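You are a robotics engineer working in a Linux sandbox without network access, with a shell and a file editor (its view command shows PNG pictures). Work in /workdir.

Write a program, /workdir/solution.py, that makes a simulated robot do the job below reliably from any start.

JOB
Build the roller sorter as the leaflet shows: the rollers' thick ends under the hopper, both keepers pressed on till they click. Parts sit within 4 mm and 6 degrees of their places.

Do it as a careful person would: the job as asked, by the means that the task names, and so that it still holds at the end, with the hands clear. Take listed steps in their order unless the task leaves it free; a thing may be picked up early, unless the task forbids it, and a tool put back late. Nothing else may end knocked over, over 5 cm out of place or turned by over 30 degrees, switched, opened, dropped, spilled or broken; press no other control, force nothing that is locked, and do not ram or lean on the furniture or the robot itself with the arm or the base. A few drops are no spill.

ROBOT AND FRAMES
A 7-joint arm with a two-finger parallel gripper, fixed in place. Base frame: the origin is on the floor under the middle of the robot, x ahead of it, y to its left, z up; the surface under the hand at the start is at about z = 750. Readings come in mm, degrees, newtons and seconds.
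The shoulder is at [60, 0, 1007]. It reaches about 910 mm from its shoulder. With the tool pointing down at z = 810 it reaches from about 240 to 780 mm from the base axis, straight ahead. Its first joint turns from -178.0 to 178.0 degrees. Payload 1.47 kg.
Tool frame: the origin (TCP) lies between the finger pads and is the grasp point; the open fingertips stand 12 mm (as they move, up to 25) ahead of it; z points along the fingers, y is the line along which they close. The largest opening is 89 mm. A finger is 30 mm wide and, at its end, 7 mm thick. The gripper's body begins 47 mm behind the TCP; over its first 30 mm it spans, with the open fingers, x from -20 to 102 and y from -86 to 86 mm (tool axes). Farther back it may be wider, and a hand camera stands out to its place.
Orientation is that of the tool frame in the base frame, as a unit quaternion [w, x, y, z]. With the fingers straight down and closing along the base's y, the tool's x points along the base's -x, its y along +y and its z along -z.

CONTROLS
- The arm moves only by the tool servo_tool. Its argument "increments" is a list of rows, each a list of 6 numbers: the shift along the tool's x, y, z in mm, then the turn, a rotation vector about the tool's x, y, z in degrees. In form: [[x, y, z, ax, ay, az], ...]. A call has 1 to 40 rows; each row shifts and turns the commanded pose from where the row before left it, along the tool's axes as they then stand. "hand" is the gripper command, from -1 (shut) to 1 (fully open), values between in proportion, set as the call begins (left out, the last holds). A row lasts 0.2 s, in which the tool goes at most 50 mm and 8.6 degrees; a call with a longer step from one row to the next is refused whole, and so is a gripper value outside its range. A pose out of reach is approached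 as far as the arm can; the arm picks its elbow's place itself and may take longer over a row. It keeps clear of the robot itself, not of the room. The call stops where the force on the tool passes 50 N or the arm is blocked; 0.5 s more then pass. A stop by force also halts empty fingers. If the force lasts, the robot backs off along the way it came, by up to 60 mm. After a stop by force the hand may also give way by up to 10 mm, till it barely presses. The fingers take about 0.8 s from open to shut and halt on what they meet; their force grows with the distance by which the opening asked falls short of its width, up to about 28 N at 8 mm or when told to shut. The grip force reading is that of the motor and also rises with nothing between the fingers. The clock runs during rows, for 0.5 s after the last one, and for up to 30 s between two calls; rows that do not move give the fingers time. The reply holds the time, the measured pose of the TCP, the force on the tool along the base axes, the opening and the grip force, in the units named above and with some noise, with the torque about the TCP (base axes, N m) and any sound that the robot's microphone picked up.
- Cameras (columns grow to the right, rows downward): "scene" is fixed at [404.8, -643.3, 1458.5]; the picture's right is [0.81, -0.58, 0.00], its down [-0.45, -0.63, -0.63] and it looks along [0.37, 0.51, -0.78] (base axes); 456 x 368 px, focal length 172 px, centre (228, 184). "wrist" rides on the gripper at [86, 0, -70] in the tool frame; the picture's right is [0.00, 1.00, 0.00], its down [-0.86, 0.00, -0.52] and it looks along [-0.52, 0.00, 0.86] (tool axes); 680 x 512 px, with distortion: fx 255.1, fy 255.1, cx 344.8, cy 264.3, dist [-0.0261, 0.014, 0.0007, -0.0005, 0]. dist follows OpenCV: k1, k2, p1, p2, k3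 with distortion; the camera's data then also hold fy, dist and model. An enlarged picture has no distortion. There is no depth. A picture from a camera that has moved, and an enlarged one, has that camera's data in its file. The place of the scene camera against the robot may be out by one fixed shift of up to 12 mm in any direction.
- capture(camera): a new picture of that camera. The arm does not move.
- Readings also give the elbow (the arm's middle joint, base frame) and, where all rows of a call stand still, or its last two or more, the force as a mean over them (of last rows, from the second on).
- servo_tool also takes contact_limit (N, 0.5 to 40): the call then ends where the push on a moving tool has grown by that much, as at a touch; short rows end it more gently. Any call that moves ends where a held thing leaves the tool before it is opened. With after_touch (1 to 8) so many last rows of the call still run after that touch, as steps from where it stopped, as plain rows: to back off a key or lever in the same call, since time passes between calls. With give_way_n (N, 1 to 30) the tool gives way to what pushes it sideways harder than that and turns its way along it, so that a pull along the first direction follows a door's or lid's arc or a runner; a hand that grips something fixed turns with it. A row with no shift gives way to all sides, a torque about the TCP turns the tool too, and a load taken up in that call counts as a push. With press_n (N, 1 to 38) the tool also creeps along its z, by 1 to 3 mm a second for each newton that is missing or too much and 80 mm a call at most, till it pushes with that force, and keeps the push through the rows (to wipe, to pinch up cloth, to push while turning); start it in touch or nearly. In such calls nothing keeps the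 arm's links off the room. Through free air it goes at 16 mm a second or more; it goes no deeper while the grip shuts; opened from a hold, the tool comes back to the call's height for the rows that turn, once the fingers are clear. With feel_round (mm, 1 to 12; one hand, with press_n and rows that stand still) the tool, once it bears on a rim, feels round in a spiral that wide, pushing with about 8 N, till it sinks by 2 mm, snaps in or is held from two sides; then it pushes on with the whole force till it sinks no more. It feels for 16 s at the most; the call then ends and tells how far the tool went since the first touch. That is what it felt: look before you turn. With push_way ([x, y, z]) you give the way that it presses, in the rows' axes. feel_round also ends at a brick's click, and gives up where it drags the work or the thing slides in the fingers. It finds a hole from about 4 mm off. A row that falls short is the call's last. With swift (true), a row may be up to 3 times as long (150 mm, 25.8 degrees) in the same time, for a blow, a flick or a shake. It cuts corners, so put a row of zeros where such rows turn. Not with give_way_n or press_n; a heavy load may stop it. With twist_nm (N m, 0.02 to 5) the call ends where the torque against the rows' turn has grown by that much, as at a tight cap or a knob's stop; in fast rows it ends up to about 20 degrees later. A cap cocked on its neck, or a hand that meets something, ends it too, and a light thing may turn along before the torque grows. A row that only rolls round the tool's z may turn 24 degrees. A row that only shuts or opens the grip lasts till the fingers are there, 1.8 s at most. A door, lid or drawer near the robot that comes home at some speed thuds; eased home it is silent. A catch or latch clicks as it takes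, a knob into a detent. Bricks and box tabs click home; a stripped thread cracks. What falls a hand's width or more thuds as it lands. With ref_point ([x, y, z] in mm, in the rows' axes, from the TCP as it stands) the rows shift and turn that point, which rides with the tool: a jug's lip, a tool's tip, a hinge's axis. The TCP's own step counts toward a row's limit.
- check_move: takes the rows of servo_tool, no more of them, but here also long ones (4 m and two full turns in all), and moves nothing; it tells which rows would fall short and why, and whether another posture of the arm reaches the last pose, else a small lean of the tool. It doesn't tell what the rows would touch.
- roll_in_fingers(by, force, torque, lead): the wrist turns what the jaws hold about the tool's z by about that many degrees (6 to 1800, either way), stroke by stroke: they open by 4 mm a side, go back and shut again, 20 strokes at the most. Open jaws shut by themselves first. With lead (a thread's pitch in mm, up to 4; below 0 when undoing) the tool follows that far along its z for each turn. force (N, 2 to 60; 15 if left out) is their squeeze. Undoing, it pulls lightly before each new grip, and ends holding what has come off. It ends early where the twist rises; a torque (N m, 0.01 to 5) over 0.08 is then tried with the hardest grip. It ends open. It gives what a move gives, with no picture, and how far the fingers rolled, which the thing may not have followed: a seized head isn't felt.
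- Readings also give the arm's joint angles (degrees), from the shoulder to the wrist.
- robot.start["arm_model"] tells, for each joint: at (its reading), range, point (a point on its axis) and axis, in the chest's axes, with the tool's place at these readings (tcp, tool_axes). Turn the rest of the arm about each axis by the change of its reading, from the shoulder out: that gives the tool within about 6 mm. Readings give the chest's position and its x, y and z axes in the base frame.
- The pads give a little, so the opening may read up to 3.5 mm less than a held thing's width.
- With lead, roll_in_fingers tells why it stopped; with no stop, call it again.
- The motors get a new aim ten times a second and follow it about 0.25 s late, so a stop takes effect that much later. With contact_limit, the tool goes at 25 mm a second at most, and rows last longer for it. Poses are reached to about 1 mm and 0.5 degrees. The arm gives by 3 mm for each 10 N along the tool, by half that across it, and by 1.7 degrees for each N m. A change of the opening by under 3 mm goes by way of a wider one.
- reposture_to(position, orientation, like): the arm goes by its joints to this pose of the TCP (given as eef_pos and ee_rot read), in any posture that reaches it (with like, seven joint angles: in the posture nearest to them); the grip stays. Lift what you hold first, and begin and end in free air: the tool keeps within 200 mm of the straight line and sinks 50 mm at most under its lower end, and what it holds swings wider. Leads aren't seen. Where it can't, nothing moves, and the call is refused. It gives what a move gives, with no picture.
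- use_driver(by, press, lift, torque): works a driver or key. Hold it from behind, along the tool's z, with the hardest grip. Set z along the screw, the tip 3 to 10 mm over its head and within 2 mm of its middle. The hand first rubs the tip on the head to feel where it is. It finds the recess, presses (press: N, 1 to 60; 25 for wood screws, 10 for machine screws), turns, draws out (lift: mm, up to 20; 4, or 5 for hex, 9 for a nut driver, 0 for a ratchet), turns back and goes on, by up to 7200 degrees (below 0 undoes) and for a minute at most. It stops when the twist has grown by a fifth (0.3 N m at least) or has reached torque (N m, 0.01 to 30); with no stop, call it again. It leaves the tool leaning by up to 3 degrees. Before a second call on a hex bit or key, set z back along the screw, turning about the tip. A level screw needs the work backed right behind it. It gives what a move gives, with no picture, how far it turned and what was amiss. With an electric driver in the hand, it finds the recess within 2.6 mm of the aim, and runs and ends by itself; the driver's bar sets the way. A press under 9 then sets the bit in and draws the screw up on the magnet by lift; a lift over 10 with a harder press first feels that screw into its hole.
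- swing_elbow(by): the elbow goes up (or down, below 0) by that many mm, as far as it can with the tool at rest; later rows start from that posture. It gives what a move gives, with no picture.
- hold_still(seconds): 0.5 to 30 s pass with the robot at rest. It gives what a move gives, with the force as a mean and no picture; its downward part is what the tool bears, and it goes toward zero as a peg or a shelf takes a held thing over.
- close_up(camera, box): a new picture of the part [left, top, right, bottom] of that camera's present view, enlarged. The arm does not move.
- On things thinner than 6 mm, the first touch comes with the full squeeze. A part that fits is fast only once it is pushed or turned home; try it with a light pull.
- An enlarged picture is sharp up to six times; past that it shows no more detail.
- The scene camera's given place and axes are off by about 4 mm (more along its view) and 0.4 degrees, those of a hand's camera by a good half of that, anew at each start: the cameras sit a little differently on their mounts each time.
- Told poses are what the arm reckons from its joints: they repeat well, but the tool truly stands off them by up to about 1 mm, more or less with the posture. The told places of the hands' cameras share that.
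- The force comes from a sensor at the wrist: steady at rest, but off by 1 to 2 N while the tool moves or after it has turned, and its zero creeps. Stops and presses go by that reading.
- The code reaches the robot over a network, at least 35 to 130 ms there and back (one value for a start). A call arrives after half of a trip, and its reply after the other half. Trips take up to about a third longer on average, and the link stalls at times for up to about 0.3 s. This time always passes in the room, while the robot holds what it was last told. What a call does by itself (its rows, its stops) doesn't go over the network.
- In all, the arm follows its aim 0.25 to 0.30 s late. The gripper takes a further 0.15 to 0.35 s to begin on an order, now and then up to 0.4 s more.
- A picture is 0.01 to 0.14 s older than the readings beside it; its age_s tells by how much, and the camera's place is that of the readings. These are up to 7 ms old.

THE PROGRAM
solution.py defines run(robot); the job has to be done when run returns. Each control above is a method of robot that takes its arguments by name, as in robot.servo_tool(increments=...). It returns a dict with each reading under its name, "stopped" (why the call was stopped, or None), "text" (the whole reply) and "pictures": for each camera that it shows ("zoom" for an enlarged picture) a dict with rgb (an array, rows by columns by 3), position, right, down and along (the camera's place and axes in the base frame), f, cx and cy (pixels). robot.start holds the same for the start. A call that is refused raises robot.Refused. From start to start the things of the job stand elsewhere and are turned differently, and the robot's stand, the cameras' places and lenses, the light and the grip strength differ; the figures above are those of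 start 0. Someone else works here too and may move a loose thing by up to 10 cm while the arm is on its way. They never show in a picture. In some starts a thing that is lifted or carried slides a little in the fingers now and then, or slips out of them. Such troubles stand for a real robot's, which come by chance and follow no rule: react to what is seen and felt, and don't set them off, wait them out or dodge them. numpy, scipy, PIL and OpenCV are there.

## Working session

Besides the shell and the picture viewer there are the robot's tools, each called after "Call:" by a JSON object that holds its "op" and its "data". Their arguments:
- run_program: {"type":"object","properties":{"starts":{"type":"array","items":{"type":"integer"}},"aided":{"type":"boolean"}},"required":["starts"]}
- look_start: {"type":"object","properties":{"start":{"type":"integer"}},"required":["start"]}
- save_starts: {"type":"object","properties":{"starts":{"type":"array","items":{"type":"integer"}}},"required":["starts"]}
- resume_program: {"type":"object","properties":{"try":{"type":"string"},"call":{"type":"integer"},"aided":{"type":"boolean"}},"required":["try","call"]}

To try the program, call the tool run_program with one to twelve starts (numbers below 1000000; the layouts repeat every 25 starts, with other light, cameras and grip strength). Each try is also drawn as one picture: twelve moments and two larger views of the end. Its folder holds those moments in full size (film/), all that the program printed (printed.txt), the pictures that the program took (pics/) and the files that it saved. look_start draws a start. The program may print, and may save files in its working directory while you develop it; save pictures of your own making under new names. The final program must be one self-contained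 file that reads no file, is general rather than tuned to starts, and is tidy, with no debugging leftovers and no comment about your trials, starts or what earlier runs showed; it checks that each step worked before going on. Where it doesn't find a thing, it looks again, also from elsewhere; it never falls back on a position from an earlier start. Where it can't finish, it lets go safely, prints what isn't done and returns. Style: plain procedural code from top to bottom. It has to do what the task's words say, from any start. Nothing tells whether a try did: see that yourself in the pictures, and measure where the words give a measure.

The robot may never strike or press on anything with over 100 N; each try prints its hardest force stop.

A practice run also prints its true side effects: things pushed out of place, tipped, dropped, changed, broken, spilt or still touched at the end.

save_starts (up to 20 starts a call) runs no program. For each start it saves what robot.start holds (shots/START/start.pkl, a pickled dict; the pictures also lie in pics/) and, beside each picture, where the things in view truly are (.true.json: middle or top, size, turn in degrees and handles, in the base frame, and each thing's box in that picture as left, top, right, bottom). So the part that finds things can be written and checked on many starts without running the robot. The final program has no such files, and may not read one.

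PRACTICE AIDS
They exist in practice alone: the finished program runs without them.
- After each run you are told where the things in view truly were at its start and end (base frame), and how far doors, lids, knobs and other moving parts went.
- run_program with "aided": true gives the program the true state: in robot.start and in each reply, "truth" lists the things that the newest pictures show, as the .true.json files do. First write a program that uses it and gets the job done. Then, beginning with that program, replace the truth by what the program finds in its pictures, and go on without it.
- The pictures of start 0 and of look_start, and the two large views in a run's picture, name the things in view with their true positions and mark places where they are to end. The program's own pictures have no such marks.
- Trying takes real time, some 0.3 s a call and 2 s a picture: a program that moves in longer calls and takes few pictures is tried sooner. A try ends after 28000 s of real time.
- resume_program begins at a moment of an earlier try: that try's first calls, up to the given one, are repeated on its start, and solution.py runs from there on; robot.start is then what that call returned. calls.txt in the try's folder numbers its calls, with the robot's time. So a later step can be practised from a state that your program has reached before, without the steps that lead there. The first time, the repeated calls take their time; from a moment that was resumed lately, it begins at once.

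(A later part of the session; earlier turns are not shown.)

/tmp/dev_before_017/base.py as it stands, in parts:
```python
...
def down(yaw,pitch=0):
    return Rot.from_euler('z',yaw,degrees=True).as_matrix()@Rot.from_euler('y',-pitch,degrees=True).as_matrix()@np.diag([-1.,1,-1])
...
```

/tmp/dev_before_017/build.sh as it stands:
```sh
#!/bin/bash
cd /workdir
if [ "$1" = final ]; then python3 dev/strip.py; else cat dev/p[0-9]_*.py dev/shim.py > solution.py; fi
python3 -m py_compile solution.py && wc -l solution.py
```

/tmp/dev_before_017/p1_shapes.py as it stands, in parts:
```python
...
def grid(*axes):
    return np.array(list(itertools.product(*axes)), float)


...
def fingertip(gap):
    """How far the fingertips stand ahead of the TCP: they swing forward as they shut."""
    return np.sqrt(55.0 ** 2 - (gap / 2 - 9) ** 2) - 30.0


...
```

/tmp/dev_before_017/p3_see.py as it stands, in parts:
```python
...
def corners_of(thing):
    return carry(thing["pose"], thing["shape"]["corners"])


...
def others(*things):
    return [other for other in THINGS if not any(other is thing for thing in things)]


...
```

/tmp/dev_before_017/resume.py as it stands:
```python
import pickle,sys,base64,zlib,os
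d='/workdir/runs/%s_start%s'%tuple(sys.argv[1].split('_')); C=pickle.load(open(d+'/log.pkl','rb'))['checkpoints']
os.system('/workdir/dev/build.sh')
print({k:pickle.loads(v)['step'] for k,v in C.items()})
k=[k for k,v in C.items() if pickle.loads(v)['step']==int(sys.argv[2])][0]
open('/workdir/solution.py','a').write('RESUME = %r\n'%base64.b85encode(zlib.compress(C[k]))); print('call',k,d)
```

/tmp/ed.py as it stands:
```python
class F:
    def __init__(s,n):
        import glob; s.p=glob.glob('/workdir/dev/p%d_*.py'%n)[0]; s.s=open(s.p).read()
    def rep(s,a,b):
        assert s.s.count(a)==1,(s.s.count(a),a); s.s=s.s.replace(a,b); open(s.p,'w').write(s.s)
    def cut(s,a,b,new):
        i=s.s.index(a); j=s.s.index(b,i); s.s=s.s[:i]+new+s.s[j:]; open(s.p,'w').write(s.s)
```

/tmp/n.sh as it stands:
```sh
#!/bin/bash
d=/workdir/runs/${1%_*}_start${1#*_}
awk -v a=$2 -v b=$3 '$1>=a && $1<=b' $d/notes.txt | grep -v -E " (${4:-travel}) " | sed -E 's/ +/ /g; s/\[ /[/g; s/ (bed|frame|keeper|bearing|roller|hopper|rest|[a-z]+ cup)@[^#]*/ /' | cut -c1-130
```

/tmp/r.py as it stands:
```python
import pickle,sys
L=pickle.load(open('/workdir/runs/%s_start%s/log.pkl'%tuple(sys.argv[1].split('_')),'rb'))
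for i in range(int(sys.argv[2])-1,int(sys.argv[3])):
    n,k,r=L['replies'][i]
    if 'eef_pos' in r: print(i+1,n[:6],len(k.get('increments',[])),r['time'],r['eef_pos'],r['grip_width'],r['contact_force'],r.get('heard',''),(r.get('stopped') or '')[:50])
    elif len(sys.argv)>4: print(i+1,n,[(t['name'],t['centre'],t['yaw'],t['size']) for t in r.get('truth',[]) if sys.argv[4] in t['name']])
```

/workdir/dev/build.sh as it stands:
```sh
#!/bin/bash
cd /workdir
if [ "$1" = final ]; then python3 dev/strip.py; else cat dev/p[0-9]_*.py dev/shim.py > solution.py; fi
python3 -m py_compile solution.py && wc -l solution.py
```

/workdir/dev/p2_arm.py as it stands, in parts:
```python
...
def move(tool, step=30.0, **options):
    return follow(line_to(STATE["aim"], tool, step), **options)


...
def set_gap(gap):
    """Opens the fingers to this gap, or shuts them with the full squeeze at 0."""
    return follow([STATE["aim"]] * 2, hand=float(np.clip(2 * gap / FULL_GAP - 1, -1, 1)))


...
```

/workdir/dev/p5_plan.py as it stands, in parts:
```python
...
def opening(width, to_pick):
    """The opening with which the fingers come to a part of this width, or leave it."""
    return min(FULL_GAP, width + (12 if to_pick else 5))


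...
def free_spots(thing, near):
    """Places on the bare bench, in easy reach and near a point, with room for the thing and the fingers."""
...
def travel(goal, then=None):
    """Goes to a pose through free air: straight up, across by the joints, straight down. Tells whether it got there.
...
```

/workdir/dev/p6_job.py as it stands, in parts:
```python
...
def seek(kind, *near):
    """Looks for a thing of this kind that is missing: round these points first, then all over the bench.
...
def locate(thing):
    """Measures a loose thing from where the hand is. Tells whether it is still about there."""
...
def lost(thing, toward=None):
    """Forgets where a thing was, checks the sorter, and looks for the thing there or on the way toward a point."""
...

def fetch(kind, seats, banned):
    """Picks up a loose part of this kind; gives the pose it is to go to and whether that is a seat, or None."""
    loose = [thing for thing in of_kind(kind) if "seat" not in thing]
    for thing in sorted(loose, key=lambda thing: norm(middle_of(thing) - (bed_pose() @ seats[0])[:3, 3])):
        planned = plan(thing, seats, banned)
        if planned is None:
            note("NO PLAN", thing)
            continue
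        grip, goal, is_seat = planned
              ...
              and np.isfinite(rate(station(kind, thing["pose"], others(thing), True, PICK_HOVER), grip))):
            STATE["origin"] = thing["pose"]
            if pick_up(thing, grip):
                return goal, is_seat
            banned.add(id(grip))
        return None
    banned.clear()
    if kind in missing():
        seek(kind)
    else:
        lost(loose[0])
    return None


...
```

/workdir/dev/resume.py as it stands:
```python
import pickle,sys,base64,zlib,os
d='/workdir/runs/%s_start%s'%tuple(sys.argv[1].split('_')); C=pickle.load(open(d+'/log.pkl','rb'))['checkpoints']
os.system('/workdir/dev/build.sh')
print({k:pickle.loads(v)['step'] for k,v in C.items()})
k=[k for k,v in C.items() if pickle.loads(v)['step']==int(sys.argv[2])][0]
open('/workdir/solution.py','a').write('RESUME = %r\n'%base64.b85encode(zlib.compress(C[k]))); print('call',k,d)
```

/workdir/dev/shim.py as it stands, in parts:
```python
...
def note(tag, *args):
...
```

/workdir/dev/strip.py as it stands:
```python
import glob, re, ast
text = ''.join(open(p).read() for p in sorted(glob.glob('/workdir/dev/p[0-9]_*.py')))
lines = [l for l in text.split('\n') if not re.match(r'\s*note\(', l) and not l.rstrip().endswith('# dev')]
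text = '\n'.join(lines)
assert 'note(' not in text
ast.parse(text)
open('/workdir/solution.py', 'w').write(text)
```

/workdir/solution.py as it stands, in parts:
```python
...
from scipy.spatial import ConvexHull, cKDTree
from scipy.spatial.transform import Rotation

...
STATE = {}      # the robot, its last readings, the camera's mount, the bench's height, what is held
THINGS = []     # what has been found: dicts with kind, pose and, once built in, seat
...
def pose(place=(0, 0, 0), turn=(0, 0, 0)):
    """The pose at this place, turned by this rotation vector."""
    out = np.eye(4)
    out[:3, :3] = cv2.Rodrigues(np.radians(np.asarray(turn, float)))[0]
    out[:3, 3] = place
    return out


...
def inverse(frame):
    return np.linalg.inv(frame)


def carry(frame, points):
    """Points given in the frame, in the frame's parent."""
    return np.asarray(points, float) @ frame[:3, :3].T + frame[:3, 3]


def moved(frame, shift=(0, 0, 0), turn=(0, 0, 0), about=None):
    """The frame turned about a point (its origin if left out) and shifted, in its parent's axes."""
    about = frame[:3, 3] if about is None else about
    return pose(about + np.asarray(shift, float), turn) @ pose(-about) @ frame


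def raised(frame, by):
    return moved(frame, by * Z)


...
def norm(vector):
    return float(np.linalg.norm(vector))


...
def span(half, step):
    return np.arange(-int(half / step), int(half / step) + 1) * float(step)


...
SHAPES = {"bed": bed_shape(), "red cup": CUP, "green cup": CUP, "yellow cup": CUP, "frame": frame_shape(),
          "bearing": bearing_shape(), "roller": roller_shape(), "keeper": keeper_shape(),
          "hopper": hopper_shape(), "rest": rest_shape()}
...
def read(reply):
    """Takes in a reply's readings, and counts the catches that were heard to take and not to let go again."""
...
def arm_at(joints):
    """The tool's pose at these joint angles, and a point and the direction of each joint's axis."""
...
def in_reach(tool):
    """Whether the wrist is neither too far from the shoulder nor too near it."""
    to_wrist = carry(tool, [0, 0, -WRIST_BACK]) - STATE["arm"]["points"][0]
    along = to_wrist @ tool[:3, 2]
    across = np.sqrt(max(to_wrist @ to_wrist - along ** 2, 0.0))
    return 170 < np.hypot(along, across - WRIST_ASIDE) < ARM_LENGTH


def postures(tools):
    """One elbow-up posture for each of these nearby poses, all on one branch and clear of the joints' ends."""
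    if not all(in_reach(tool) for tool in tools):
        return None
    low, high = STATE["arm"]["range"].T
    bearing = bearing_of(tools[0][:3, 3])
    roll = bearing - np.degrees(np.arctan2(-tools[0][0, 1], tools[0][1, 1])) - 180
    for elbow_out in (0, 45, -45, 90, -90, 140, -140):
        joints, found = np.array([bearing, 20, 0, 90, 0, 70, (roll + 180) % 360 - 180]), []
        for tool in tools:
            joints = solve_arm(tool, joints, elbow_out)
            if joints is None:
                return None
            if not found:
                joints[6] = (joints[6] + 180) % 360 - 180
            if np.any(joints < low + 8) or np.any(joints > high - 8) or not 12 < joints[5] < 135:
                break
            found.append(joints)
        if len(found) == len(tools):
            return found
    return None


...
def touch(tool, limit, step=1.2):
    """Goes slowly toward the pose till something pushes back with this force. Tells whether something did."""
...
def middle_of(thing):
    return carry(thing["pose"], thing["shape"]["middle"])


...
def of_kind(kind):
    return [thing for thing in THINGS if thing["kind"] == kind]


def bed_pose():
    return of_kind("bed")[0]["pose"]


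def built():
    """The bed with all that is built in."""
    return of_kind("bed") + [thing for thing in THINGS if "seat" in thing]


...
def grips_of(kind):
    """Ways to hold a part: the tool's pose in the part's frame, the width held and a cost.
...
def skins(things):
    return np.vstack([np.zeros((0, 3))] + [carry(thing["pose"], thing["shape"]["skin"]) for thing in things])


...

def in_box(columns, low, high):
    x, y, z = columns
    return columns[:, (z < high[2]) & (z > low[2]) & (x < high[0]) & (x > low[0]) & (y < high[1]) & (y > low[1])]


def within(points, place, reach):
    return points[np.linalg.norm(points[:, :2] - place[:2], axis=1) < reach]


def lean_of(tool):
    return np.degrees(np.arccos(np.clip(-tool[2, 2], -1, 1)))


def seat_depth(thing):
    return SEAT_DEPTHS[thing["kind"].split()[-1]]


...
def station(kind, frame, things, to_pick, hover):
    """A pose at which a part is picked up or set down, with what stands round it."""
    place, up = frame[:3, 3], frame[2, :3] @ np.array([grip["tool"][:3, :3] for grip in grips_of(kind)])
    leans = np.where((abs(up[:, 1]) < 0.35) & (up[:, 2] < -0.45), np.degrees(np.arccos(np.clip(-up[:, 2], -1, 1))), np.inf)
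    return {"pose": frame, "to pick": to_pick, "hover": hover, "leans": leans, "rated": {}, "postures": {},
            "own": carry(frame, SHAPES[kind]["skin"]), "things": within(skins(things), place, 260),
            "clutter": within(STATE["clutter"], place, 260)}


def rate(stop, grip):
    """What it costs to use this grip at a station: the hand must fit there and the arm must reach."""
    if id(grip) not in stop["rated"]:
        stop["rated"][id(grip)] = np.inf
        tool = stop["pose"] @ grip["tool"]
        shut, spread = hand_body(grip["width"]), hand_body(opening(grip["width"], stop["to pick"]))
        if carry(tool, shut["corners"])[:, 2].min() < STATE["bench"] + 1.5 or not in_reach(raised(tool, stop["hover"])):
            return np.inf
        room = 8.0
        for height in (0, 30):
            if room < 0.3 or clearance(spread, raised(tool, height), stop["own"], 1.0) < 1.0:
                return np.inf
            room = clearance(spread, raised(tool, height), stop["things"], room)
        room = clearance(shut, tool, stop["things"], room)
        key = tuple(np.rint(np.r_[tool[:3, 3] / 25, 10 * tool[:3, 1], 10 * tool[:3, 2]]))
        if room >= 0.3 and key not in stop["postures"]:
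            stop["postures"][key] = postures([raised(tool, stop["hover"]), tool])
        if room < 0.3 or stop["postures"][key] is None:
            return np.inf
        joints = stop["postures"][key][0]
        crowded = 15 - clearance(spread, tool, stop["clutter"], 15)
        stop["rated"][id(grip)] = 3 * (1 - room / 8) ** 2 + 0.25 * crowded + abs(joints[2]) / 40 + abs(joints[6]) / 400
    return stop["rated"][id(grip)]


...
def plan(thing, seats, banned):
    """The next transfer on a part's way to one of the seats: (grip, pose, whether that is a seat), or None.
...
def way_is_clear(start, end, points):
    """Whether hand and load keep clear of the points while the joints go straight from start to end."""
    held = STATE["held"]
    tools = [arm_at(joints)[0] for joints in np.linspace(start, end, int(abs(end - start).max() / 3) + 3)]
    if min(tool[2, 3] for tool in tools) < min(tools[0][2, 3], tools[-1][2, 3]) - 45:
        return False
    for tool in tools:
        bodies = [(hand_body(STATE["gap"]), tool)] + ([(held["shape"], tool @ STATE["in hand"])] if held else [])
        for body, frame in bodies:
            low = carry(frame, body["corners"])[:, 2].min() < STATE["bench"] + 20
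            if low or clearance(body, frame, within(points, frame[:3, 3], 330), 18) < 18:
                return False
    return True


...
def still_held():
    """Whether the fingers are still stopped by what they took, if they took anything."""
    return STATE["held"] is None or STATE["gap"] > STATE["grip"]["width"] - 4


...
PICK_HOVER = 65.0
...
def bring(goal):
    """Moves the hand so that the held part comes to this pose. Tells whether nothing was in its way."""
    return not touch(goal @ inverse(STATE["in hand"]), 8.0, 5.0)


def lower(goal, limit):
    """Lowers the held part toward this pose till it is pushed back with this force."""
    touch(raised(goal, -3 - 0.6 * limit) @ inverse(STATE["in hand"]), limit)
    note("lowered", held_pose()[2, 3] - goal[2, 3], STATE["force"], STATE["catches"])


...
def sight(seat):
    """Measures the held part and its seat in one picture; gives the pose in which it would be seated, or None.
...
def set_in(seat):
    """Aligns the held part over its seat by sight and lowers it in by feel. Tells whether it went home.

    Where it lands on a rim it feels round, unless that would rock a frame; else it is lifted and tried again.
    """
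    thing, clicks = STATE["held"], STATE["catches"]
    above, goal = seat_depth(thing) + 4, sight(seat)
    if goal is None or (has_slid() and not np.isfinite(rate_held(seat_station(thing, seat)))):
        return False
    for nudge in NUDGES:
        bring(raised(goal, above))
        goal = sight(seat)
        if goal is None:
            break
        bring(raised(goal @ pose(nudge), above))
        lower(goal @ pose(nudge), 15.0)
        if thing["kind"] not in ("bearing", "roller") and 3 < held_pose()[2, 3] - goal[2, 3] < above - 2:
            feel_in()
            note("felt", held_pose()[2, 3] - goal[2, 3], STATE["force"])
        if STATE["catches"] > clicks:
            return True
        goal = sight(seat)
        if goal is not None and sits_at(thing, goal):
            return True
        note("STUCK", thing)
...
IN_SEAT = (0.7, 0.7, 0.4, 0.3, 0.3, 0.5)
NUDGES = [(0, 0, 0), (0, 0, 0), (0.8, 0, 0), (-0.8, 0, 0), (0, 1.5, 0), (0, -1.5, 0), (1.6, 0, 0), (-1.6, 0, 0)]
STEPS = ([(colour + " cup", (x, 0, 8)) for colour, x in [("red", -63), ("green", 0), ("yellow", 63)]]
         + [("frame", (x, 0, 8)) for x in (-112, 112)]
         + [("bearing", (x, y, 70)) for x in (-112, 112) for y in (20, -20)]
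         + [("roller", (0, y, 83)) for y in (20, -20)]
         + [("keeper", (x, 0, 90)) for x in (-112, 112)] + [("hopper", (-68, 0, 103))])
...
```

```bash
cd /workdir; cat > /tmp/link.py <<'E'
import sys,pickle,glob,re
sys.path.insert(0,'/workdir'); import solution as S, numpy as np
from solution import *
L=pickle.load(open('/workdir/runs/020_start182/log.pkl','rb')); R=L['replies']
c=[pickle.loads(v) for v in L['checkpoints'].values() if pickle.loads(v)['step']==12][0]
THINGS[:]=[dict(t,shape=SHAPES[t['kind']]) for t in c['things']]; STATE.update(c['state'])
P=skins(built())
for i in (341,349,357):
    r=R[i-1][2]; T,pts,ax=arm_at(np.array(r['joint angles']))
    print(i,T[:3,3],r['eef_pos']); print(pts[3:].round(0).tolist(), ax[3:].round(2).tolist())
    w=pts[5]+ax[5]*((pts[4]-pts[5])@ax[5])
    a=w-ax[4]*np.sign(ax[4]@(w-pts[3]))*342
    for nm,(p,q) in {'fore':(a,w),'w-tool':(w,carry(T,[0,0,-247]))}.items():
        t=np.clip((P-p)@(q-p)/((q-p)@(q-p)),0,1); d=np.linalg.norm(P-p-t[:,None]*(q-p),axis=1); k=d.argmin()
        print('  ',nm,p.round(),q.round(),'min',d[k].round(1),'at t',t[k].round(2),P[k].round())
print(L['start']['arm_model'])
E
python3 /tmp/link.py; ls runs/020_start182/film; grep -n -E "^34[0-2] " runs/020_start182/calls.txt
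```

```text
341 [836.8  315.16 785.05] [837.2, 314.8, 785.9]
[[352.0, 57.0, 1020.0], [667.0, 170.0, 916.0], [667.0, 170.0, 916.0], [772.0, 202.0, 860.0]] [[-0.19, 0.9, 0.4], [0.79, 0.38, -0.48], [0.35, 0.37, 0.86], [0.43, 0.75, -0.5]]
   fore [ 398.   40. 1080.] [667. 170. 916.] min 85.8 at t 0.95 [623. 137. 849.]
   w-tool [667. 170. 916.] [731. 129. 908.] min 87.2 at t 0.0 [623. 137. 849.]
349 [831.77 306.99 783.19] [831.7, 307.2, 783.2]
[[352.0, 53.0, 1034.0], [663.0, 166.0, 919.0], [663.0, 166.0, 919.0], [767.0, 195.0, 858.0]] [[-0.2, 0.91, 0.35], [0.77, 0.37, -0.51], [0.41, 0.33, 0.85], [0.44, 0.75, -0.5]]
   fore [ 398.   40. 1095.] [663. 166. 919.] min 86.0 at t 0.98 [623. 137. 849.]
   w-tool [663. 166. 919.] [724. 122. 906.] min 86.2 at t 0.0 [623. 137. 849.]
357 [831.53 310.08 784.23] [832.1, 309.2, 784.5]
[[352.0, 53.0, 1033.0], [663.0, 168.0, 919.0], [663.0, 168.0, 919.0], [767.0, 198.0, 859.0]] [[-0.2, 0.91, 0.38], [0.77, 0.38, -0.51], [0.39, 0.34, 0.85], [0.43, 0.75, -0.5]]
   fore [ 399.   38. 1093.] [663. 168. 919.] min 86.7 at t 0.98 [623. 137. 849.]
   w-tool [663. 168. 919.] [725. 125. 908.] min 87.0 at t 0.0 [623. 137. 849.]
{'at': [80.31, -20.62, -44.6, 110.29, -14.41, 84.83, -141.06], 'range': [[-175.0, 175.0], [-116.0, 118.0], [-175.0, 175.0], [-3.0, 181.0], [-175.0, 175.0], [-95.0, 178.0], [-175.0, 175.0]], 'point': [[60.0, 0.0, 0.0], [60.0, 0.0, 0.0], [42.6, -101.7, 274.2], [84.9, -73.4, 287.4], [367.6, 130.1, 331.6], [367.6, 130.1, 331.6], [426.8, 177.8, 234.6]], 'axis': [[0.0, 0.0, 1.0], [-0.9857, 0.1683, 0.0], [-0.0593, -0.3472, 0.9359], [-0.5912, 0.7676, 0.2473], [0.775, 0.6257, -0.0893], [-0.6282, 0.778, -0.0007], [0.001, 0.0, -1.0]], 'slides': [False, False, False, False, False, False, False], 'tcp': [427.0, 177.8, 84.8], 'tool_axes': [[-1.0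, 0.0003, -0.001], [0.0003, 1.0, 0.0], [0.001, 0.0, -1.0]]}
00_0s.png
01_23s.png
02_71s.png
03_96s.png
04_122s.png
05_182s.png
06_229s.png
07_325s.png
08_401s.png
09_498s.png
10_709s.png
11_761s.png
340:340 593.1 s servo_tool
341:341 597.2 s servo_tool
342:342 598.5 s servo_tool
```

```bash
cd /workdir; export OMP_NUM_THREADS=1; cp solution.py /tmp/old_solution.py; python3 - <<'E'
exec(open('/tmp/ed.py').read())
f=F(5)
f.rep('''def in_box(columns, low, high):''','''def arm_room(joints, points):
    """How far the forearm and the wrist joint's housing keep from the points; no sensor would feel them touch."""
    _, places, axes = arm_at(joints)
    spine = places[5] + np.vstack([np.outer(span(45, 45), axes[5]), np.outer(np.arange(-60, -300, -60), axes[4])])
    return cdist(spine, points[points[:, 2] > spine[:, 2].min() - 80]).min(initial=np.inf) - 50


def in_box(columns, low, high):''')
f.rep('''    leans = np.where(''','''    standing = skins(things)
    leans = np.where(''')
f.rep('''"things": within(skins(things), place, 260),
            "clutter": within(STATE["clutter"], place, 260)}''','''"things": within(standing, place, 260),
            "clutter": within(STATE["clutter"], place, 260), "far and near": np.vstack([standing[::3], STATE["clutter"]])}''')
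f.rep('''            stop["postures"][key] = postures([raised(tool, stop["hover"]), tool])
''','''            found = postures([raised(tool, stop["hover"]), tool])
            stop["postures"][key] = found if found and arm_room(found[1], stop["far and near"]) > 20 else None
''')
f.cut('''    held = STATE["held"]
    tools = [arm_at''','''    for tool in tools:''','''    held, way = STATE["held"], np.linspace(start, end, int(abs(end - start).max() / 3) + 3)
    tools = [arm_at(joints)[0] for joints in way]
    if min(tool[2, 3] for tool in tools) < min(tools[0][2, 3], tools[-1][2, 3]) - 45:
        return False
    if any(arm_room(joints, points) < 18 for joints in way):
        return False
''')
f.rep('''"""Whether hand and load keep''','''"""Whether arm, hand and load keep''')
f=F(1)
f.rep('''from scipy.spatial.transform''','''from scipy.spatial.distance import cdist
from scipy.spatial.transform''')
f=F(6)
f.rep('''    Where it lands on a rim it feels round, unless that would rock a frame; else it is lifted and tried again.
''','''    Where it lands on a rim it feels round, unless that would rock a frame; else it is lifted and tried again,
    with allowance for how far the arm drifted on its way down.
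''')
f.rep('''    above, goal = seat_depth(thing) + 4, sight(seat)''','''    above, drift, goal = seat_depth(thing) + 4, np.zeros(3), sight(seat)''')
f.rep('''        bring(raised(goal @ pose(nudge), above))
        lower(goal @ pose(nudge), 15.0)
''','''        bring(raised(goal @ pose(nudge - drift), above))
        lower(goal @ pose(nudge - drift), 15.0)
''')
f.rep('''        if goal is None:
            break
    if still_held():''','''        if goal is None:
            break
        drift = np.clip(drift + 0.6 * (carry(inverse(goal), thing["pose"][:3, 3]) * [1, 1, 0] - nudge), -2, 2)
    if still_held():''')
f.rep('''NUDGES = [(0, 0, 0), (0, 0, 0), (0.8, 0, 0), (-0.8, 0, 0), (0, 1.5, 0), (0, -1.5, 0), (1.6, 0, 0), (-1.6, 0, 0)]''',
'''NUDGES = [(0, 0, 0), (0, 0, 0), (0, 0, 0), (0.8, 0, 0), (-0.8, 0, 0), (0, 1.5, 0), (0, -1.5, 0), (1.6, 0, 0), (-1.6, 0, 0)]''')
E
dev/build.sh
cat > /tmp/plans.py <<'E'
import sys,pickle,time,glob,importlib
sys.path.insert(0,'/workdir'); sys.path.insert(0,'/tmp'); import numpy as np
S=importlib.import_module(sys.argv[1])
for d in sorted(glob.glob('/workdir/runs/01[46]_*')+glob.glob('/workdir/runs/020_*')):
  C=pickle.load(open(d+'/log.pkl','rb'))['checkpoints']
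  for k,v in C.items():
    c=pickle.loads(v)
    S.THINGS[:]=[dict(t,shape=S.SHAPES[t['kind']]) for t in c['things']]; S.STATE.update(c['state'])
    kind,place=S.STEPS[c['step']]; seats=[S.pose(place,t*S.Z) for t in ((0,) if kind in('roller','hopper') else (0,180))]
    loose=sorted([t for t in S.of_kind(kind) if 'seat' not in t],key=lambda t:S.norm(S.middle_of(t)-(S.bed_pose()@seats[0])[:3,3]))
    if not loose: continue
    th=loose[0]; out=[]
    for i in range(5):
        p=S.plan(th,seats,set())
        if p is None: out.append('NONE'); break
        g,goal,fin=p
        out.append(f"w{g['width']} {S.lean_of(th['pose']@g['tool']):.0f}>{S.lean_of(goal@g['tool']):.0f}")
        th['pose']=goal
        if fin: break
    print(d[-12:],c['step'],kind,out,flush=True)
E
python3 /tmp/plans.py old_solution > /tmp/p_old.txt & python3 /tmp/plans.py solution > /tmp/p_new.txt; wait; wc -l /tmp/p_new.txt; diff /tmp/p_old.txt /tmp/p_new.txt | grep '^[<>]'; grep -c NONE /tmp/p_new.txt
```

```text
1890 solution.py
209 /tmp/p_new.txt
< 014_start157 12 keeper ['w20 60>60']
> 014_start157 12 keeper ['NONE']
< 020_start182 12 keeper ['w20 60>60']
> 020_start182 12 keeper ['NONE']
2
```

```bash
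cd /workdir; export OMP_NUM_THREADS=1; cat > /tmp/far.py <<'E'
import sys,pickle,time,glob,json
sys.path.insert(0,'/workdir'); import solution as S, numpy as np
from solution import *
best={}
for f in glob.glob('/workdir/shots/*/pics/000_scene.true.json'):
    for t in json.load(open(f))['things']:
        n=t['name'].split()[-1]
        if n in('cup','frame','bearing','roller','keeper','hopper','bed'): best.setdefault(n,[]).append(round(np.hypot(t['centre'][0]-60,t['centre'][1])))
for n,v in best.items(): print(n,sorted(v)[:3],sorted(v)[-6:])
c=pickle.loads(list(pickle.load(open('/workdir/runs/020_start182/log.pkl','rb'))['checkpoints'].values())[0]); STATE.update(c['state']); STATE['clutter']=np.zeros((0,3)); STATE['bench']=750.
for kind in ['keeper','bearing','red cup','hopper','frame']:
    for r in (800,830,850,865):
        row=''
        for yaw in range(0,360 if kind=='hopper' else 180,15):
            fr=pose([0,0,750],yaw*Z); fr=moved(fr,([60+r,0,0]-carry(fr,SHAPES[kind]['middle']))*[1,1,0])
            st=station(kind,fr,[],True,PICK_HOVER); G=grips_of(kind)
            ok=[st['leans'][k] for k in np.argsort(st['leans']) if np.isfinite(st['leans'][k]) and in_reach(raised(fr@G[k]['tool'],65)) and np.isfinite(rate(st,G[k]))]
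            row+=' %2.0f'%ok[0] if ok else ' --'
        print(f'{kind:8}',r,row,flush=True)
E
python3 /tmp/far.py
```

```text
bed [335, 404, 438] [503, 503, 543, 551, 552, 658]
cup [282, 422, 422] [788, 805, 806, 808, 825, 827]
frame [374, 445, 462] [602, 612, 615, 654, 667, 697]
bearing [335, 378, 394] [776, 777, 809, 815, 815, 849]
roller [516, 552, 559] [659, 676, 691, 696, 706, 715]
hopper [488, 691, 691] [733, 749, 764, 775, 781, 815]
keeper [342, 375, 399] [747, 771, 777, 807, 846, 848]
keeper   800  30 30 30 30 30 30 30 30 30 30 30 30
keeper   830  30 30 45 60 30 30 30 30 30 60 45 30
keeper   850  45 45 60 -- 45 45 45 45 45 -- 60 45
keeper   865  45 60 60 -- 60 45 45 45 60 -- 60 60
bearing  800  30 30 30 30 30 30 30 30 30 30 30 30
bearing  830  30 30 30 45 45 30 30 30 45 45 30 30
bearing  850  45 45 45 -- 45 45 45 45 45 -- 45 45
bearing  865  45 45 60 -- 60 45 45 45 60 -- 60 45
red cup  800  30 30 30 30 30 30 30 30 30 30 30 30
red cup  830  30 30 45 45 45 30 30 30 45 45 45 30
red cup  850  45 45 45 -- 45 45 45 45 45 -- 45 45
red cup  865  45 45 60 -- 60 45 45 45 60 -- 60 45
hopper   800  30 30 30 30 15 15 15 15 15 30 30 30 30 30 30 30 30 15 15 15 30 30 30 30
hopper   830  30 30 45 45 30 30 30 30 30 45 45 30 30 30 30 45 30 30 30 30 30 45 30 30
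hopper   850  45 45 45 45 30 30 30 30 30 45 60 45 45 45 45 60 45 30 30 30 45 45 45 45
hopper   865  45 45 60 -- 45 30 30 30 45 -- 60 45 45 45 45 -- 45 45 30 45 45 -- 45 45
frame    800  30 30 30 30 30 30 30 30 30 30 30 30
frame    830  30 30 45 45 45 30 30 30 45 45 45 30
frame    850  45 45 45 60 45 45 45 45 45 60 45 45
frame    865  45 45 60 -- 45 45 45 45 45 -- 60 45
```

```bash
cd /workdir; export OMP_NUM_THREADS=1; python3 - <<'E'
exec(open('/tmp/ed.py').read())
f=F(6)
f.rep('''def fetch(kind, seats, banned):''','''def draw_clear(thing):
    """Draws a part for which no square grip serves a little way over the bench, pinched as it lies.

    It goes toward a free spot in easy reach. Tells whether it was drawn.
    """
    middle, pinches = middle_of(thing), []
    stop, spots = station(thing["kind"], thing["pose"], others(thing), True, PICK_HOVER), free_spots(thing, middle)
    for turn, lean, width in grid(range(0, 360, 15), (0, 15, 30, 45), (30, 50, 77)):
        tips = pose([5, 0, 4 + 15 * np.sin(np.radians(lean))], -lean * Y) @ pose(turn=180 * X)
        tool = pose([*middle[:2], STATE["bench"]], turn * Z) @ tips @ pose(-fingertip(20) * Z)
        pinches.append({"tool": inverse(thing["pose"]) @ tool, "width": width, "cost": lean / 30 - width / 50})
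    pinch = min(pinches, key=lambda pinch: pinch["cost"] + rate(stop, pinch))
    tool, gap = thing["pose"] @ pinch["tool"], opening(pinch["width"], True)
    if not spots or not np.isfinite(rate(stop, pinch)) or corners_of(thing)[:, 2].min() > STATE["bench"] + 4:
        return False
    if not (travel(raised(tool, PICK_HOVER), tool) and locate(thing) and norm(middle_of(thing) - middle) < 8):
        return False
    set_gap(gap)
    if not touch(moved(tool, (middle_of(thing) - middle) * [1, 1, 0]), 8.0, 4.0):
        set_gap(0)
        way, start = (spots[0] - middle) * [1, 1, 0], STATE["tool"]
        note("DRAWN", STATE["gap"], lean_of(tool), thing)
        touch(moved(STATE["aim"], way * 45 / max(norm(way), 45)), 8.0, 4.0)
        thing["pose"] = moved(thing["pose"], (STATE["tool"] - start)[:3, 3] * [1, 1, 0])
        set_gap(gap)
    move(raised(STATE["aim"], PICK_HOVER))
    return locate(thing)


def fetch(kind, seats, banned):''')
f.rep('''        seek(kind)
    else:
        lost(loose[0])''','''        seek(kind)
    elif not draw_clear(loose[0]):
        lost(loose[0])''')
E
python3 dev/resume.py 020_182 12; grep -l . shots/*/pics/000_scene.true.json | while read f; do python3 - $f <<'E'
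import json,sys,numpy as np
for t in json.load(open(sys.argv[1]))['things']:
    if np.hypot(t['centre'][0]-60,t['centre'][1])>812 and t['name'].split()[-1] in('cup','bearing','keeper','hopper'): print(sys.argv[1].split('/')[1],t['name'],t['centre'],t['yaw'])
E
done
```

```text
1919 solution.py
{38: 0, 60: 1, 83: 2, 106: 3, 130: 4, 155: 5, 178: 6, 201: 7, 224: 8, 247: 9, 271: 10, 295: 11, 334: 12, 376: 13}
call 334 /workdir/runs/020_start182
0 blue hopper [829.0, 271.0, 772.0] -51.0
10 red catch cup [821.0, -324.0, 771.0] 34.0
2 bronze bearing [851.0, 308.0, 760.0] 162.0
3 bronze bearing [777.0, 387.0, 760.0] 178.0
5 bronze bearing [795.0, 351.0, 760.0] -16.0
6 orange keeper [786.0, 434.0, 756.0] -176.0
7 orange keeper [842.0, 329.0, 756.0] -30.0
9 red catch cup [715.0, -502.0, 771.0] 38.0
```

Call:
{"op": "resume_program", "data": {"try": "020_start182", "call": 334, "aided": true}}

```text
start 182: the program ran to its end; ended at 753 s after 69 calls; force stops 0; side effects: none; picture: runs/021_start182/film.png
truly, at the start (base frame, mm): sorter bed middle [489.0, 88.0, 817.0], turned -153.0 degrees; red catch cup middle [768.0, -383.0, 771.0], turned -3.0 degrees; green catch cup middle [433.0, -331.0, 771.0], turned 90.0 degrees; yellow catch cup middle [579.0, -386.0, 771.0], turned -159.0 degrees; end frame middle [688.0, 303.0, 796.0], turned -100.0 degrees; bronze bearing middle [665.0, 487.0, 760.0], turned 126.0 degrees; bronze bearing middle [453.0, 257.0, 760.0], turned 179.0 degrees; end frame middle [566.0, 287.0, 796.0], turned -56.0 degrees; bronze bearing middle [567.0, 411.0, 760.0], turned 73.0 degrees; bronze bearing middle [690.0, 175.0, 760.0], turned 170.0 degrees; stepped roller middle [659.0, -133.0, 773.0], turned 110.0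 degrees; stepped roller middle [681.0, -192.0, 773.0], turned 110.0 degrees; blue hopper middle [379.0, 368.0, 772.0], turned 118.0 degrees; orange keeper middle [820.0, 160.0, 756.0], turned -146.0 degrees; orange keeper middle [842.0, 329.0, 756.0], turned -30.0 degrees
truly, at the end (base frame, mm): sorter bed middle [489.0, 88.0, 817.0], turned -153.0 degrees; red catch cup middle [546.0, 116.0, 779.0], turned 27.0 degrees; green catch cup middle [490.0, 88.0, 779.0], turned -153.0 degrees; yellow catch cup middle [433.0, 59.0, 779.0], turned -153.0 degrees; end frame middle [390.0, 37.0, 805.0], turned -153.0 degrees; bronze bearing middle [381.0, 55.0, 830.0], turned 27.0 degrees; bronze bearing middle [581.0, 157.0, 830.0], turned 27.0 degrees; end frame middle [589.0, 139.0, 804.0], turned -153.0 degrees; bronze bearing middle [400.0, 19.0, 830.0], turned 27.0 degrees; bronze bearing middle [599.0, 121.0, 830.0], turned 27.0 degrees; stepped roller middle [506.0, 73.0, 833.0], turned -63.0 degrees; stepped roller middle [487.0, 109.0, 833.0], turned -63.0 degrees; blue hopper middle [559.0, 100.0, 875.0], turned -153.0 degrees; orange keeper middle [589.0, 139.0, 846.0], turned -153.0 degrees; orange keeper middle [390.0, 37.0, 846.0], turned -153.0 degrees; roller rest middle [676.0, -160.0, 763.0], turned 20.0 degrees
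truly, parts that move: second cardboard box left flap turns from -90 (shut) to 60 (open) degrees: 7 at the start, 7 to 7 on the way, 7 at the end
The sorter is built.
calls 69 cpu 86 0 NO PLAN keeper|7 DRAWN 20.30 45.00|32 HEARD snap|33 STOPPED servo_tool stopped|57 STOPPED servo_tool stopped
```

```bash
cd /workdir; /tmp/n.sh 021_182 0 40 "travel|seat|seek|sorter"; python3 /tmp/r.py 021_182 1 16 "orange keeper" | cut -c1-220
```

```text
0 STEP keeper (112, 0, 90)
0 NO PLAN 
4 locate 0.84 #0
7 DRAWN 20.30 45.00 
11 rival 0.44 0.00 0.85 0.00 #1
11 locate 0.85 #2
11 plan keeper 20 44.65 44.80 True [821.69 326.59 782.14]
15 rival 0.66 0.00 0.88 0.00 #3
15 locate 0.88 #4
15 plan keeper 20 36.47 29.80 True [819.88 326.18 788.53]
17 rival 0.72 0.00 0.77 0.00 #5
17 locate 0.72 #6
20 down [-0.12 0.63 0.11] [0.3 -0.3 0.1]
21 shut 20.00 20 [0.2 -0.3 0.3]
22 lifted 20.00 [0.1 0. 0.1]
28 held 0.79 [-0.19 -0.13 -0.22] [0.02 -0.21 -0.04] #9
28 off [0.56 -0.5 35.78] [0.26 0.23 0.18]
30 held 0.75 [0.16 -0.52 0.31] [0.04 0.14 -0.06] #11
30 off [0.98 0.07 14.38] [-0.18 0.02 0.06]
32 HEARD snap
32 lowered 3.18 [-0.1 0.3 0.8] 2
33 STOPPED servo_tool stopped in row 3: it sank and bears again, or is held from two sides; the commanded pose is now the measured
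34 felt 2.91 [-1.3 1.2 -1. ]
37 after 0.72 [-0.18 -0.39 0.43] [-0.02 -0.01 0.15] #13
37 STEP hopper (-68, 0, 103)
37 plan hopper 26 0.02 0.19 True [349.7 350.75 783.67]
1 servo_ 1 578.4 [587.2, 136.6, 940.9] 88.7 [-0.1, 0.4, -0.1]  
2 repost 0 580.4 [830.6, 327.0, 940.8] 88.7 [-0.3, 0.0, -0.1]  
3 servo_ 19 584.9 [830.4, 327.4, 847.3] 88.7 [-0.5, 0.2, 0.2]  
4 close_up [('orange keeper', [589.0, 139.0, 846.0], -153.0, [20.0, 84.0, 12.0]), ('orange keeper', [842.0, 329.0, 756.0], -30.0, [20.0, 84.0, 12.0])]
5 servo_ 2 586.5 [830.4, 327.2, 847.2] 88.7 [-0.2, 0.1, 0.0]  
6 servo_ 17 590.5 [830.7, 327.3, 782.6] 88.7 [0.3, -0.2, -0.1]  
7 servo_ 2 592.7 [830.8, 327.3, 782.4] 20.3 [-0.1, 0.0, 0.0]  
8 servo_ 12 595.7 [785.3, 326.3, 782.2] 20.3 [0.2, -0.2, 0.0]  
9 servo_ 2 597.5 [785.2, 326.3, 782.4] 88.4 [0.2, 0.2, 0.3]  
10 servo_ 3 598.6 [785.0, 325.6, 846.3] 88.4 [0.5, -0.3, 0.1]  
11 close_up [('orange keeper', [589.0, 139.0, 846.0], -153.0, [20.0, 84.0, 12.0]), ('orange keeper', [829.0, 328.0, 756.0], -88.0, [20.0, 84.0, 12.0])]
12 servo_ 1 623.4 [784.8, 325.5, 860.1] 88.4 [0.7, 0.1, 0.1]  
13 repost 0 624.4 [821.6, 326.7, 861.3] 88.4 [0.3, -0.1, 0.2]  
14 servo_ 3 625.6 [821.7, 326.2, 847.3] 88.4 [-0.4, 0.2, -0.1]  
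15 close_up [('orange keeper', [589.0, 139.0, 846.0], -153.0, [20.0, 84.0, 12.0]), ('orange keeper', [829.0, 328.0, 756.0], -88.0, [20.0, 84.0, 12.0])]
16 repost 0 646.4 [820.1, 326.5, 853.3] 88.4 [-0.6, -0.5, -0.4]  
```

```bash
cd /workdir; ls; ls dev; wc -l dev/p*.py; cat dev/build.sh
```

```text
__pycache__
dev
pics
runs
shots
solution.py
start0
base.py
build.sh
fitdims.py
lib.py
mont.py
p1_shapes.py
p2_arm.py
p3_see.py
p4_find.py
p5_plan.py
p6_job.py
resume.py
shim.py
show.py
strip.py
  256 dev/p1_shapes.py
  159 dev/p2_arm.py
  384 dev/p3_see.py
  241 dev/p4_find.py
  266 dev/p5_plan.py
  554 dev/p6_job.py
 1860 total
#!/bin/bash
cd /workdir
if [ "$1" = final ]; then python3 dev/strip.py; else cat dev/p[0-9]_*.py dev/shim.py > solution.py; fi
python3 -m py_compile solution.py && wc -l solution.py
```

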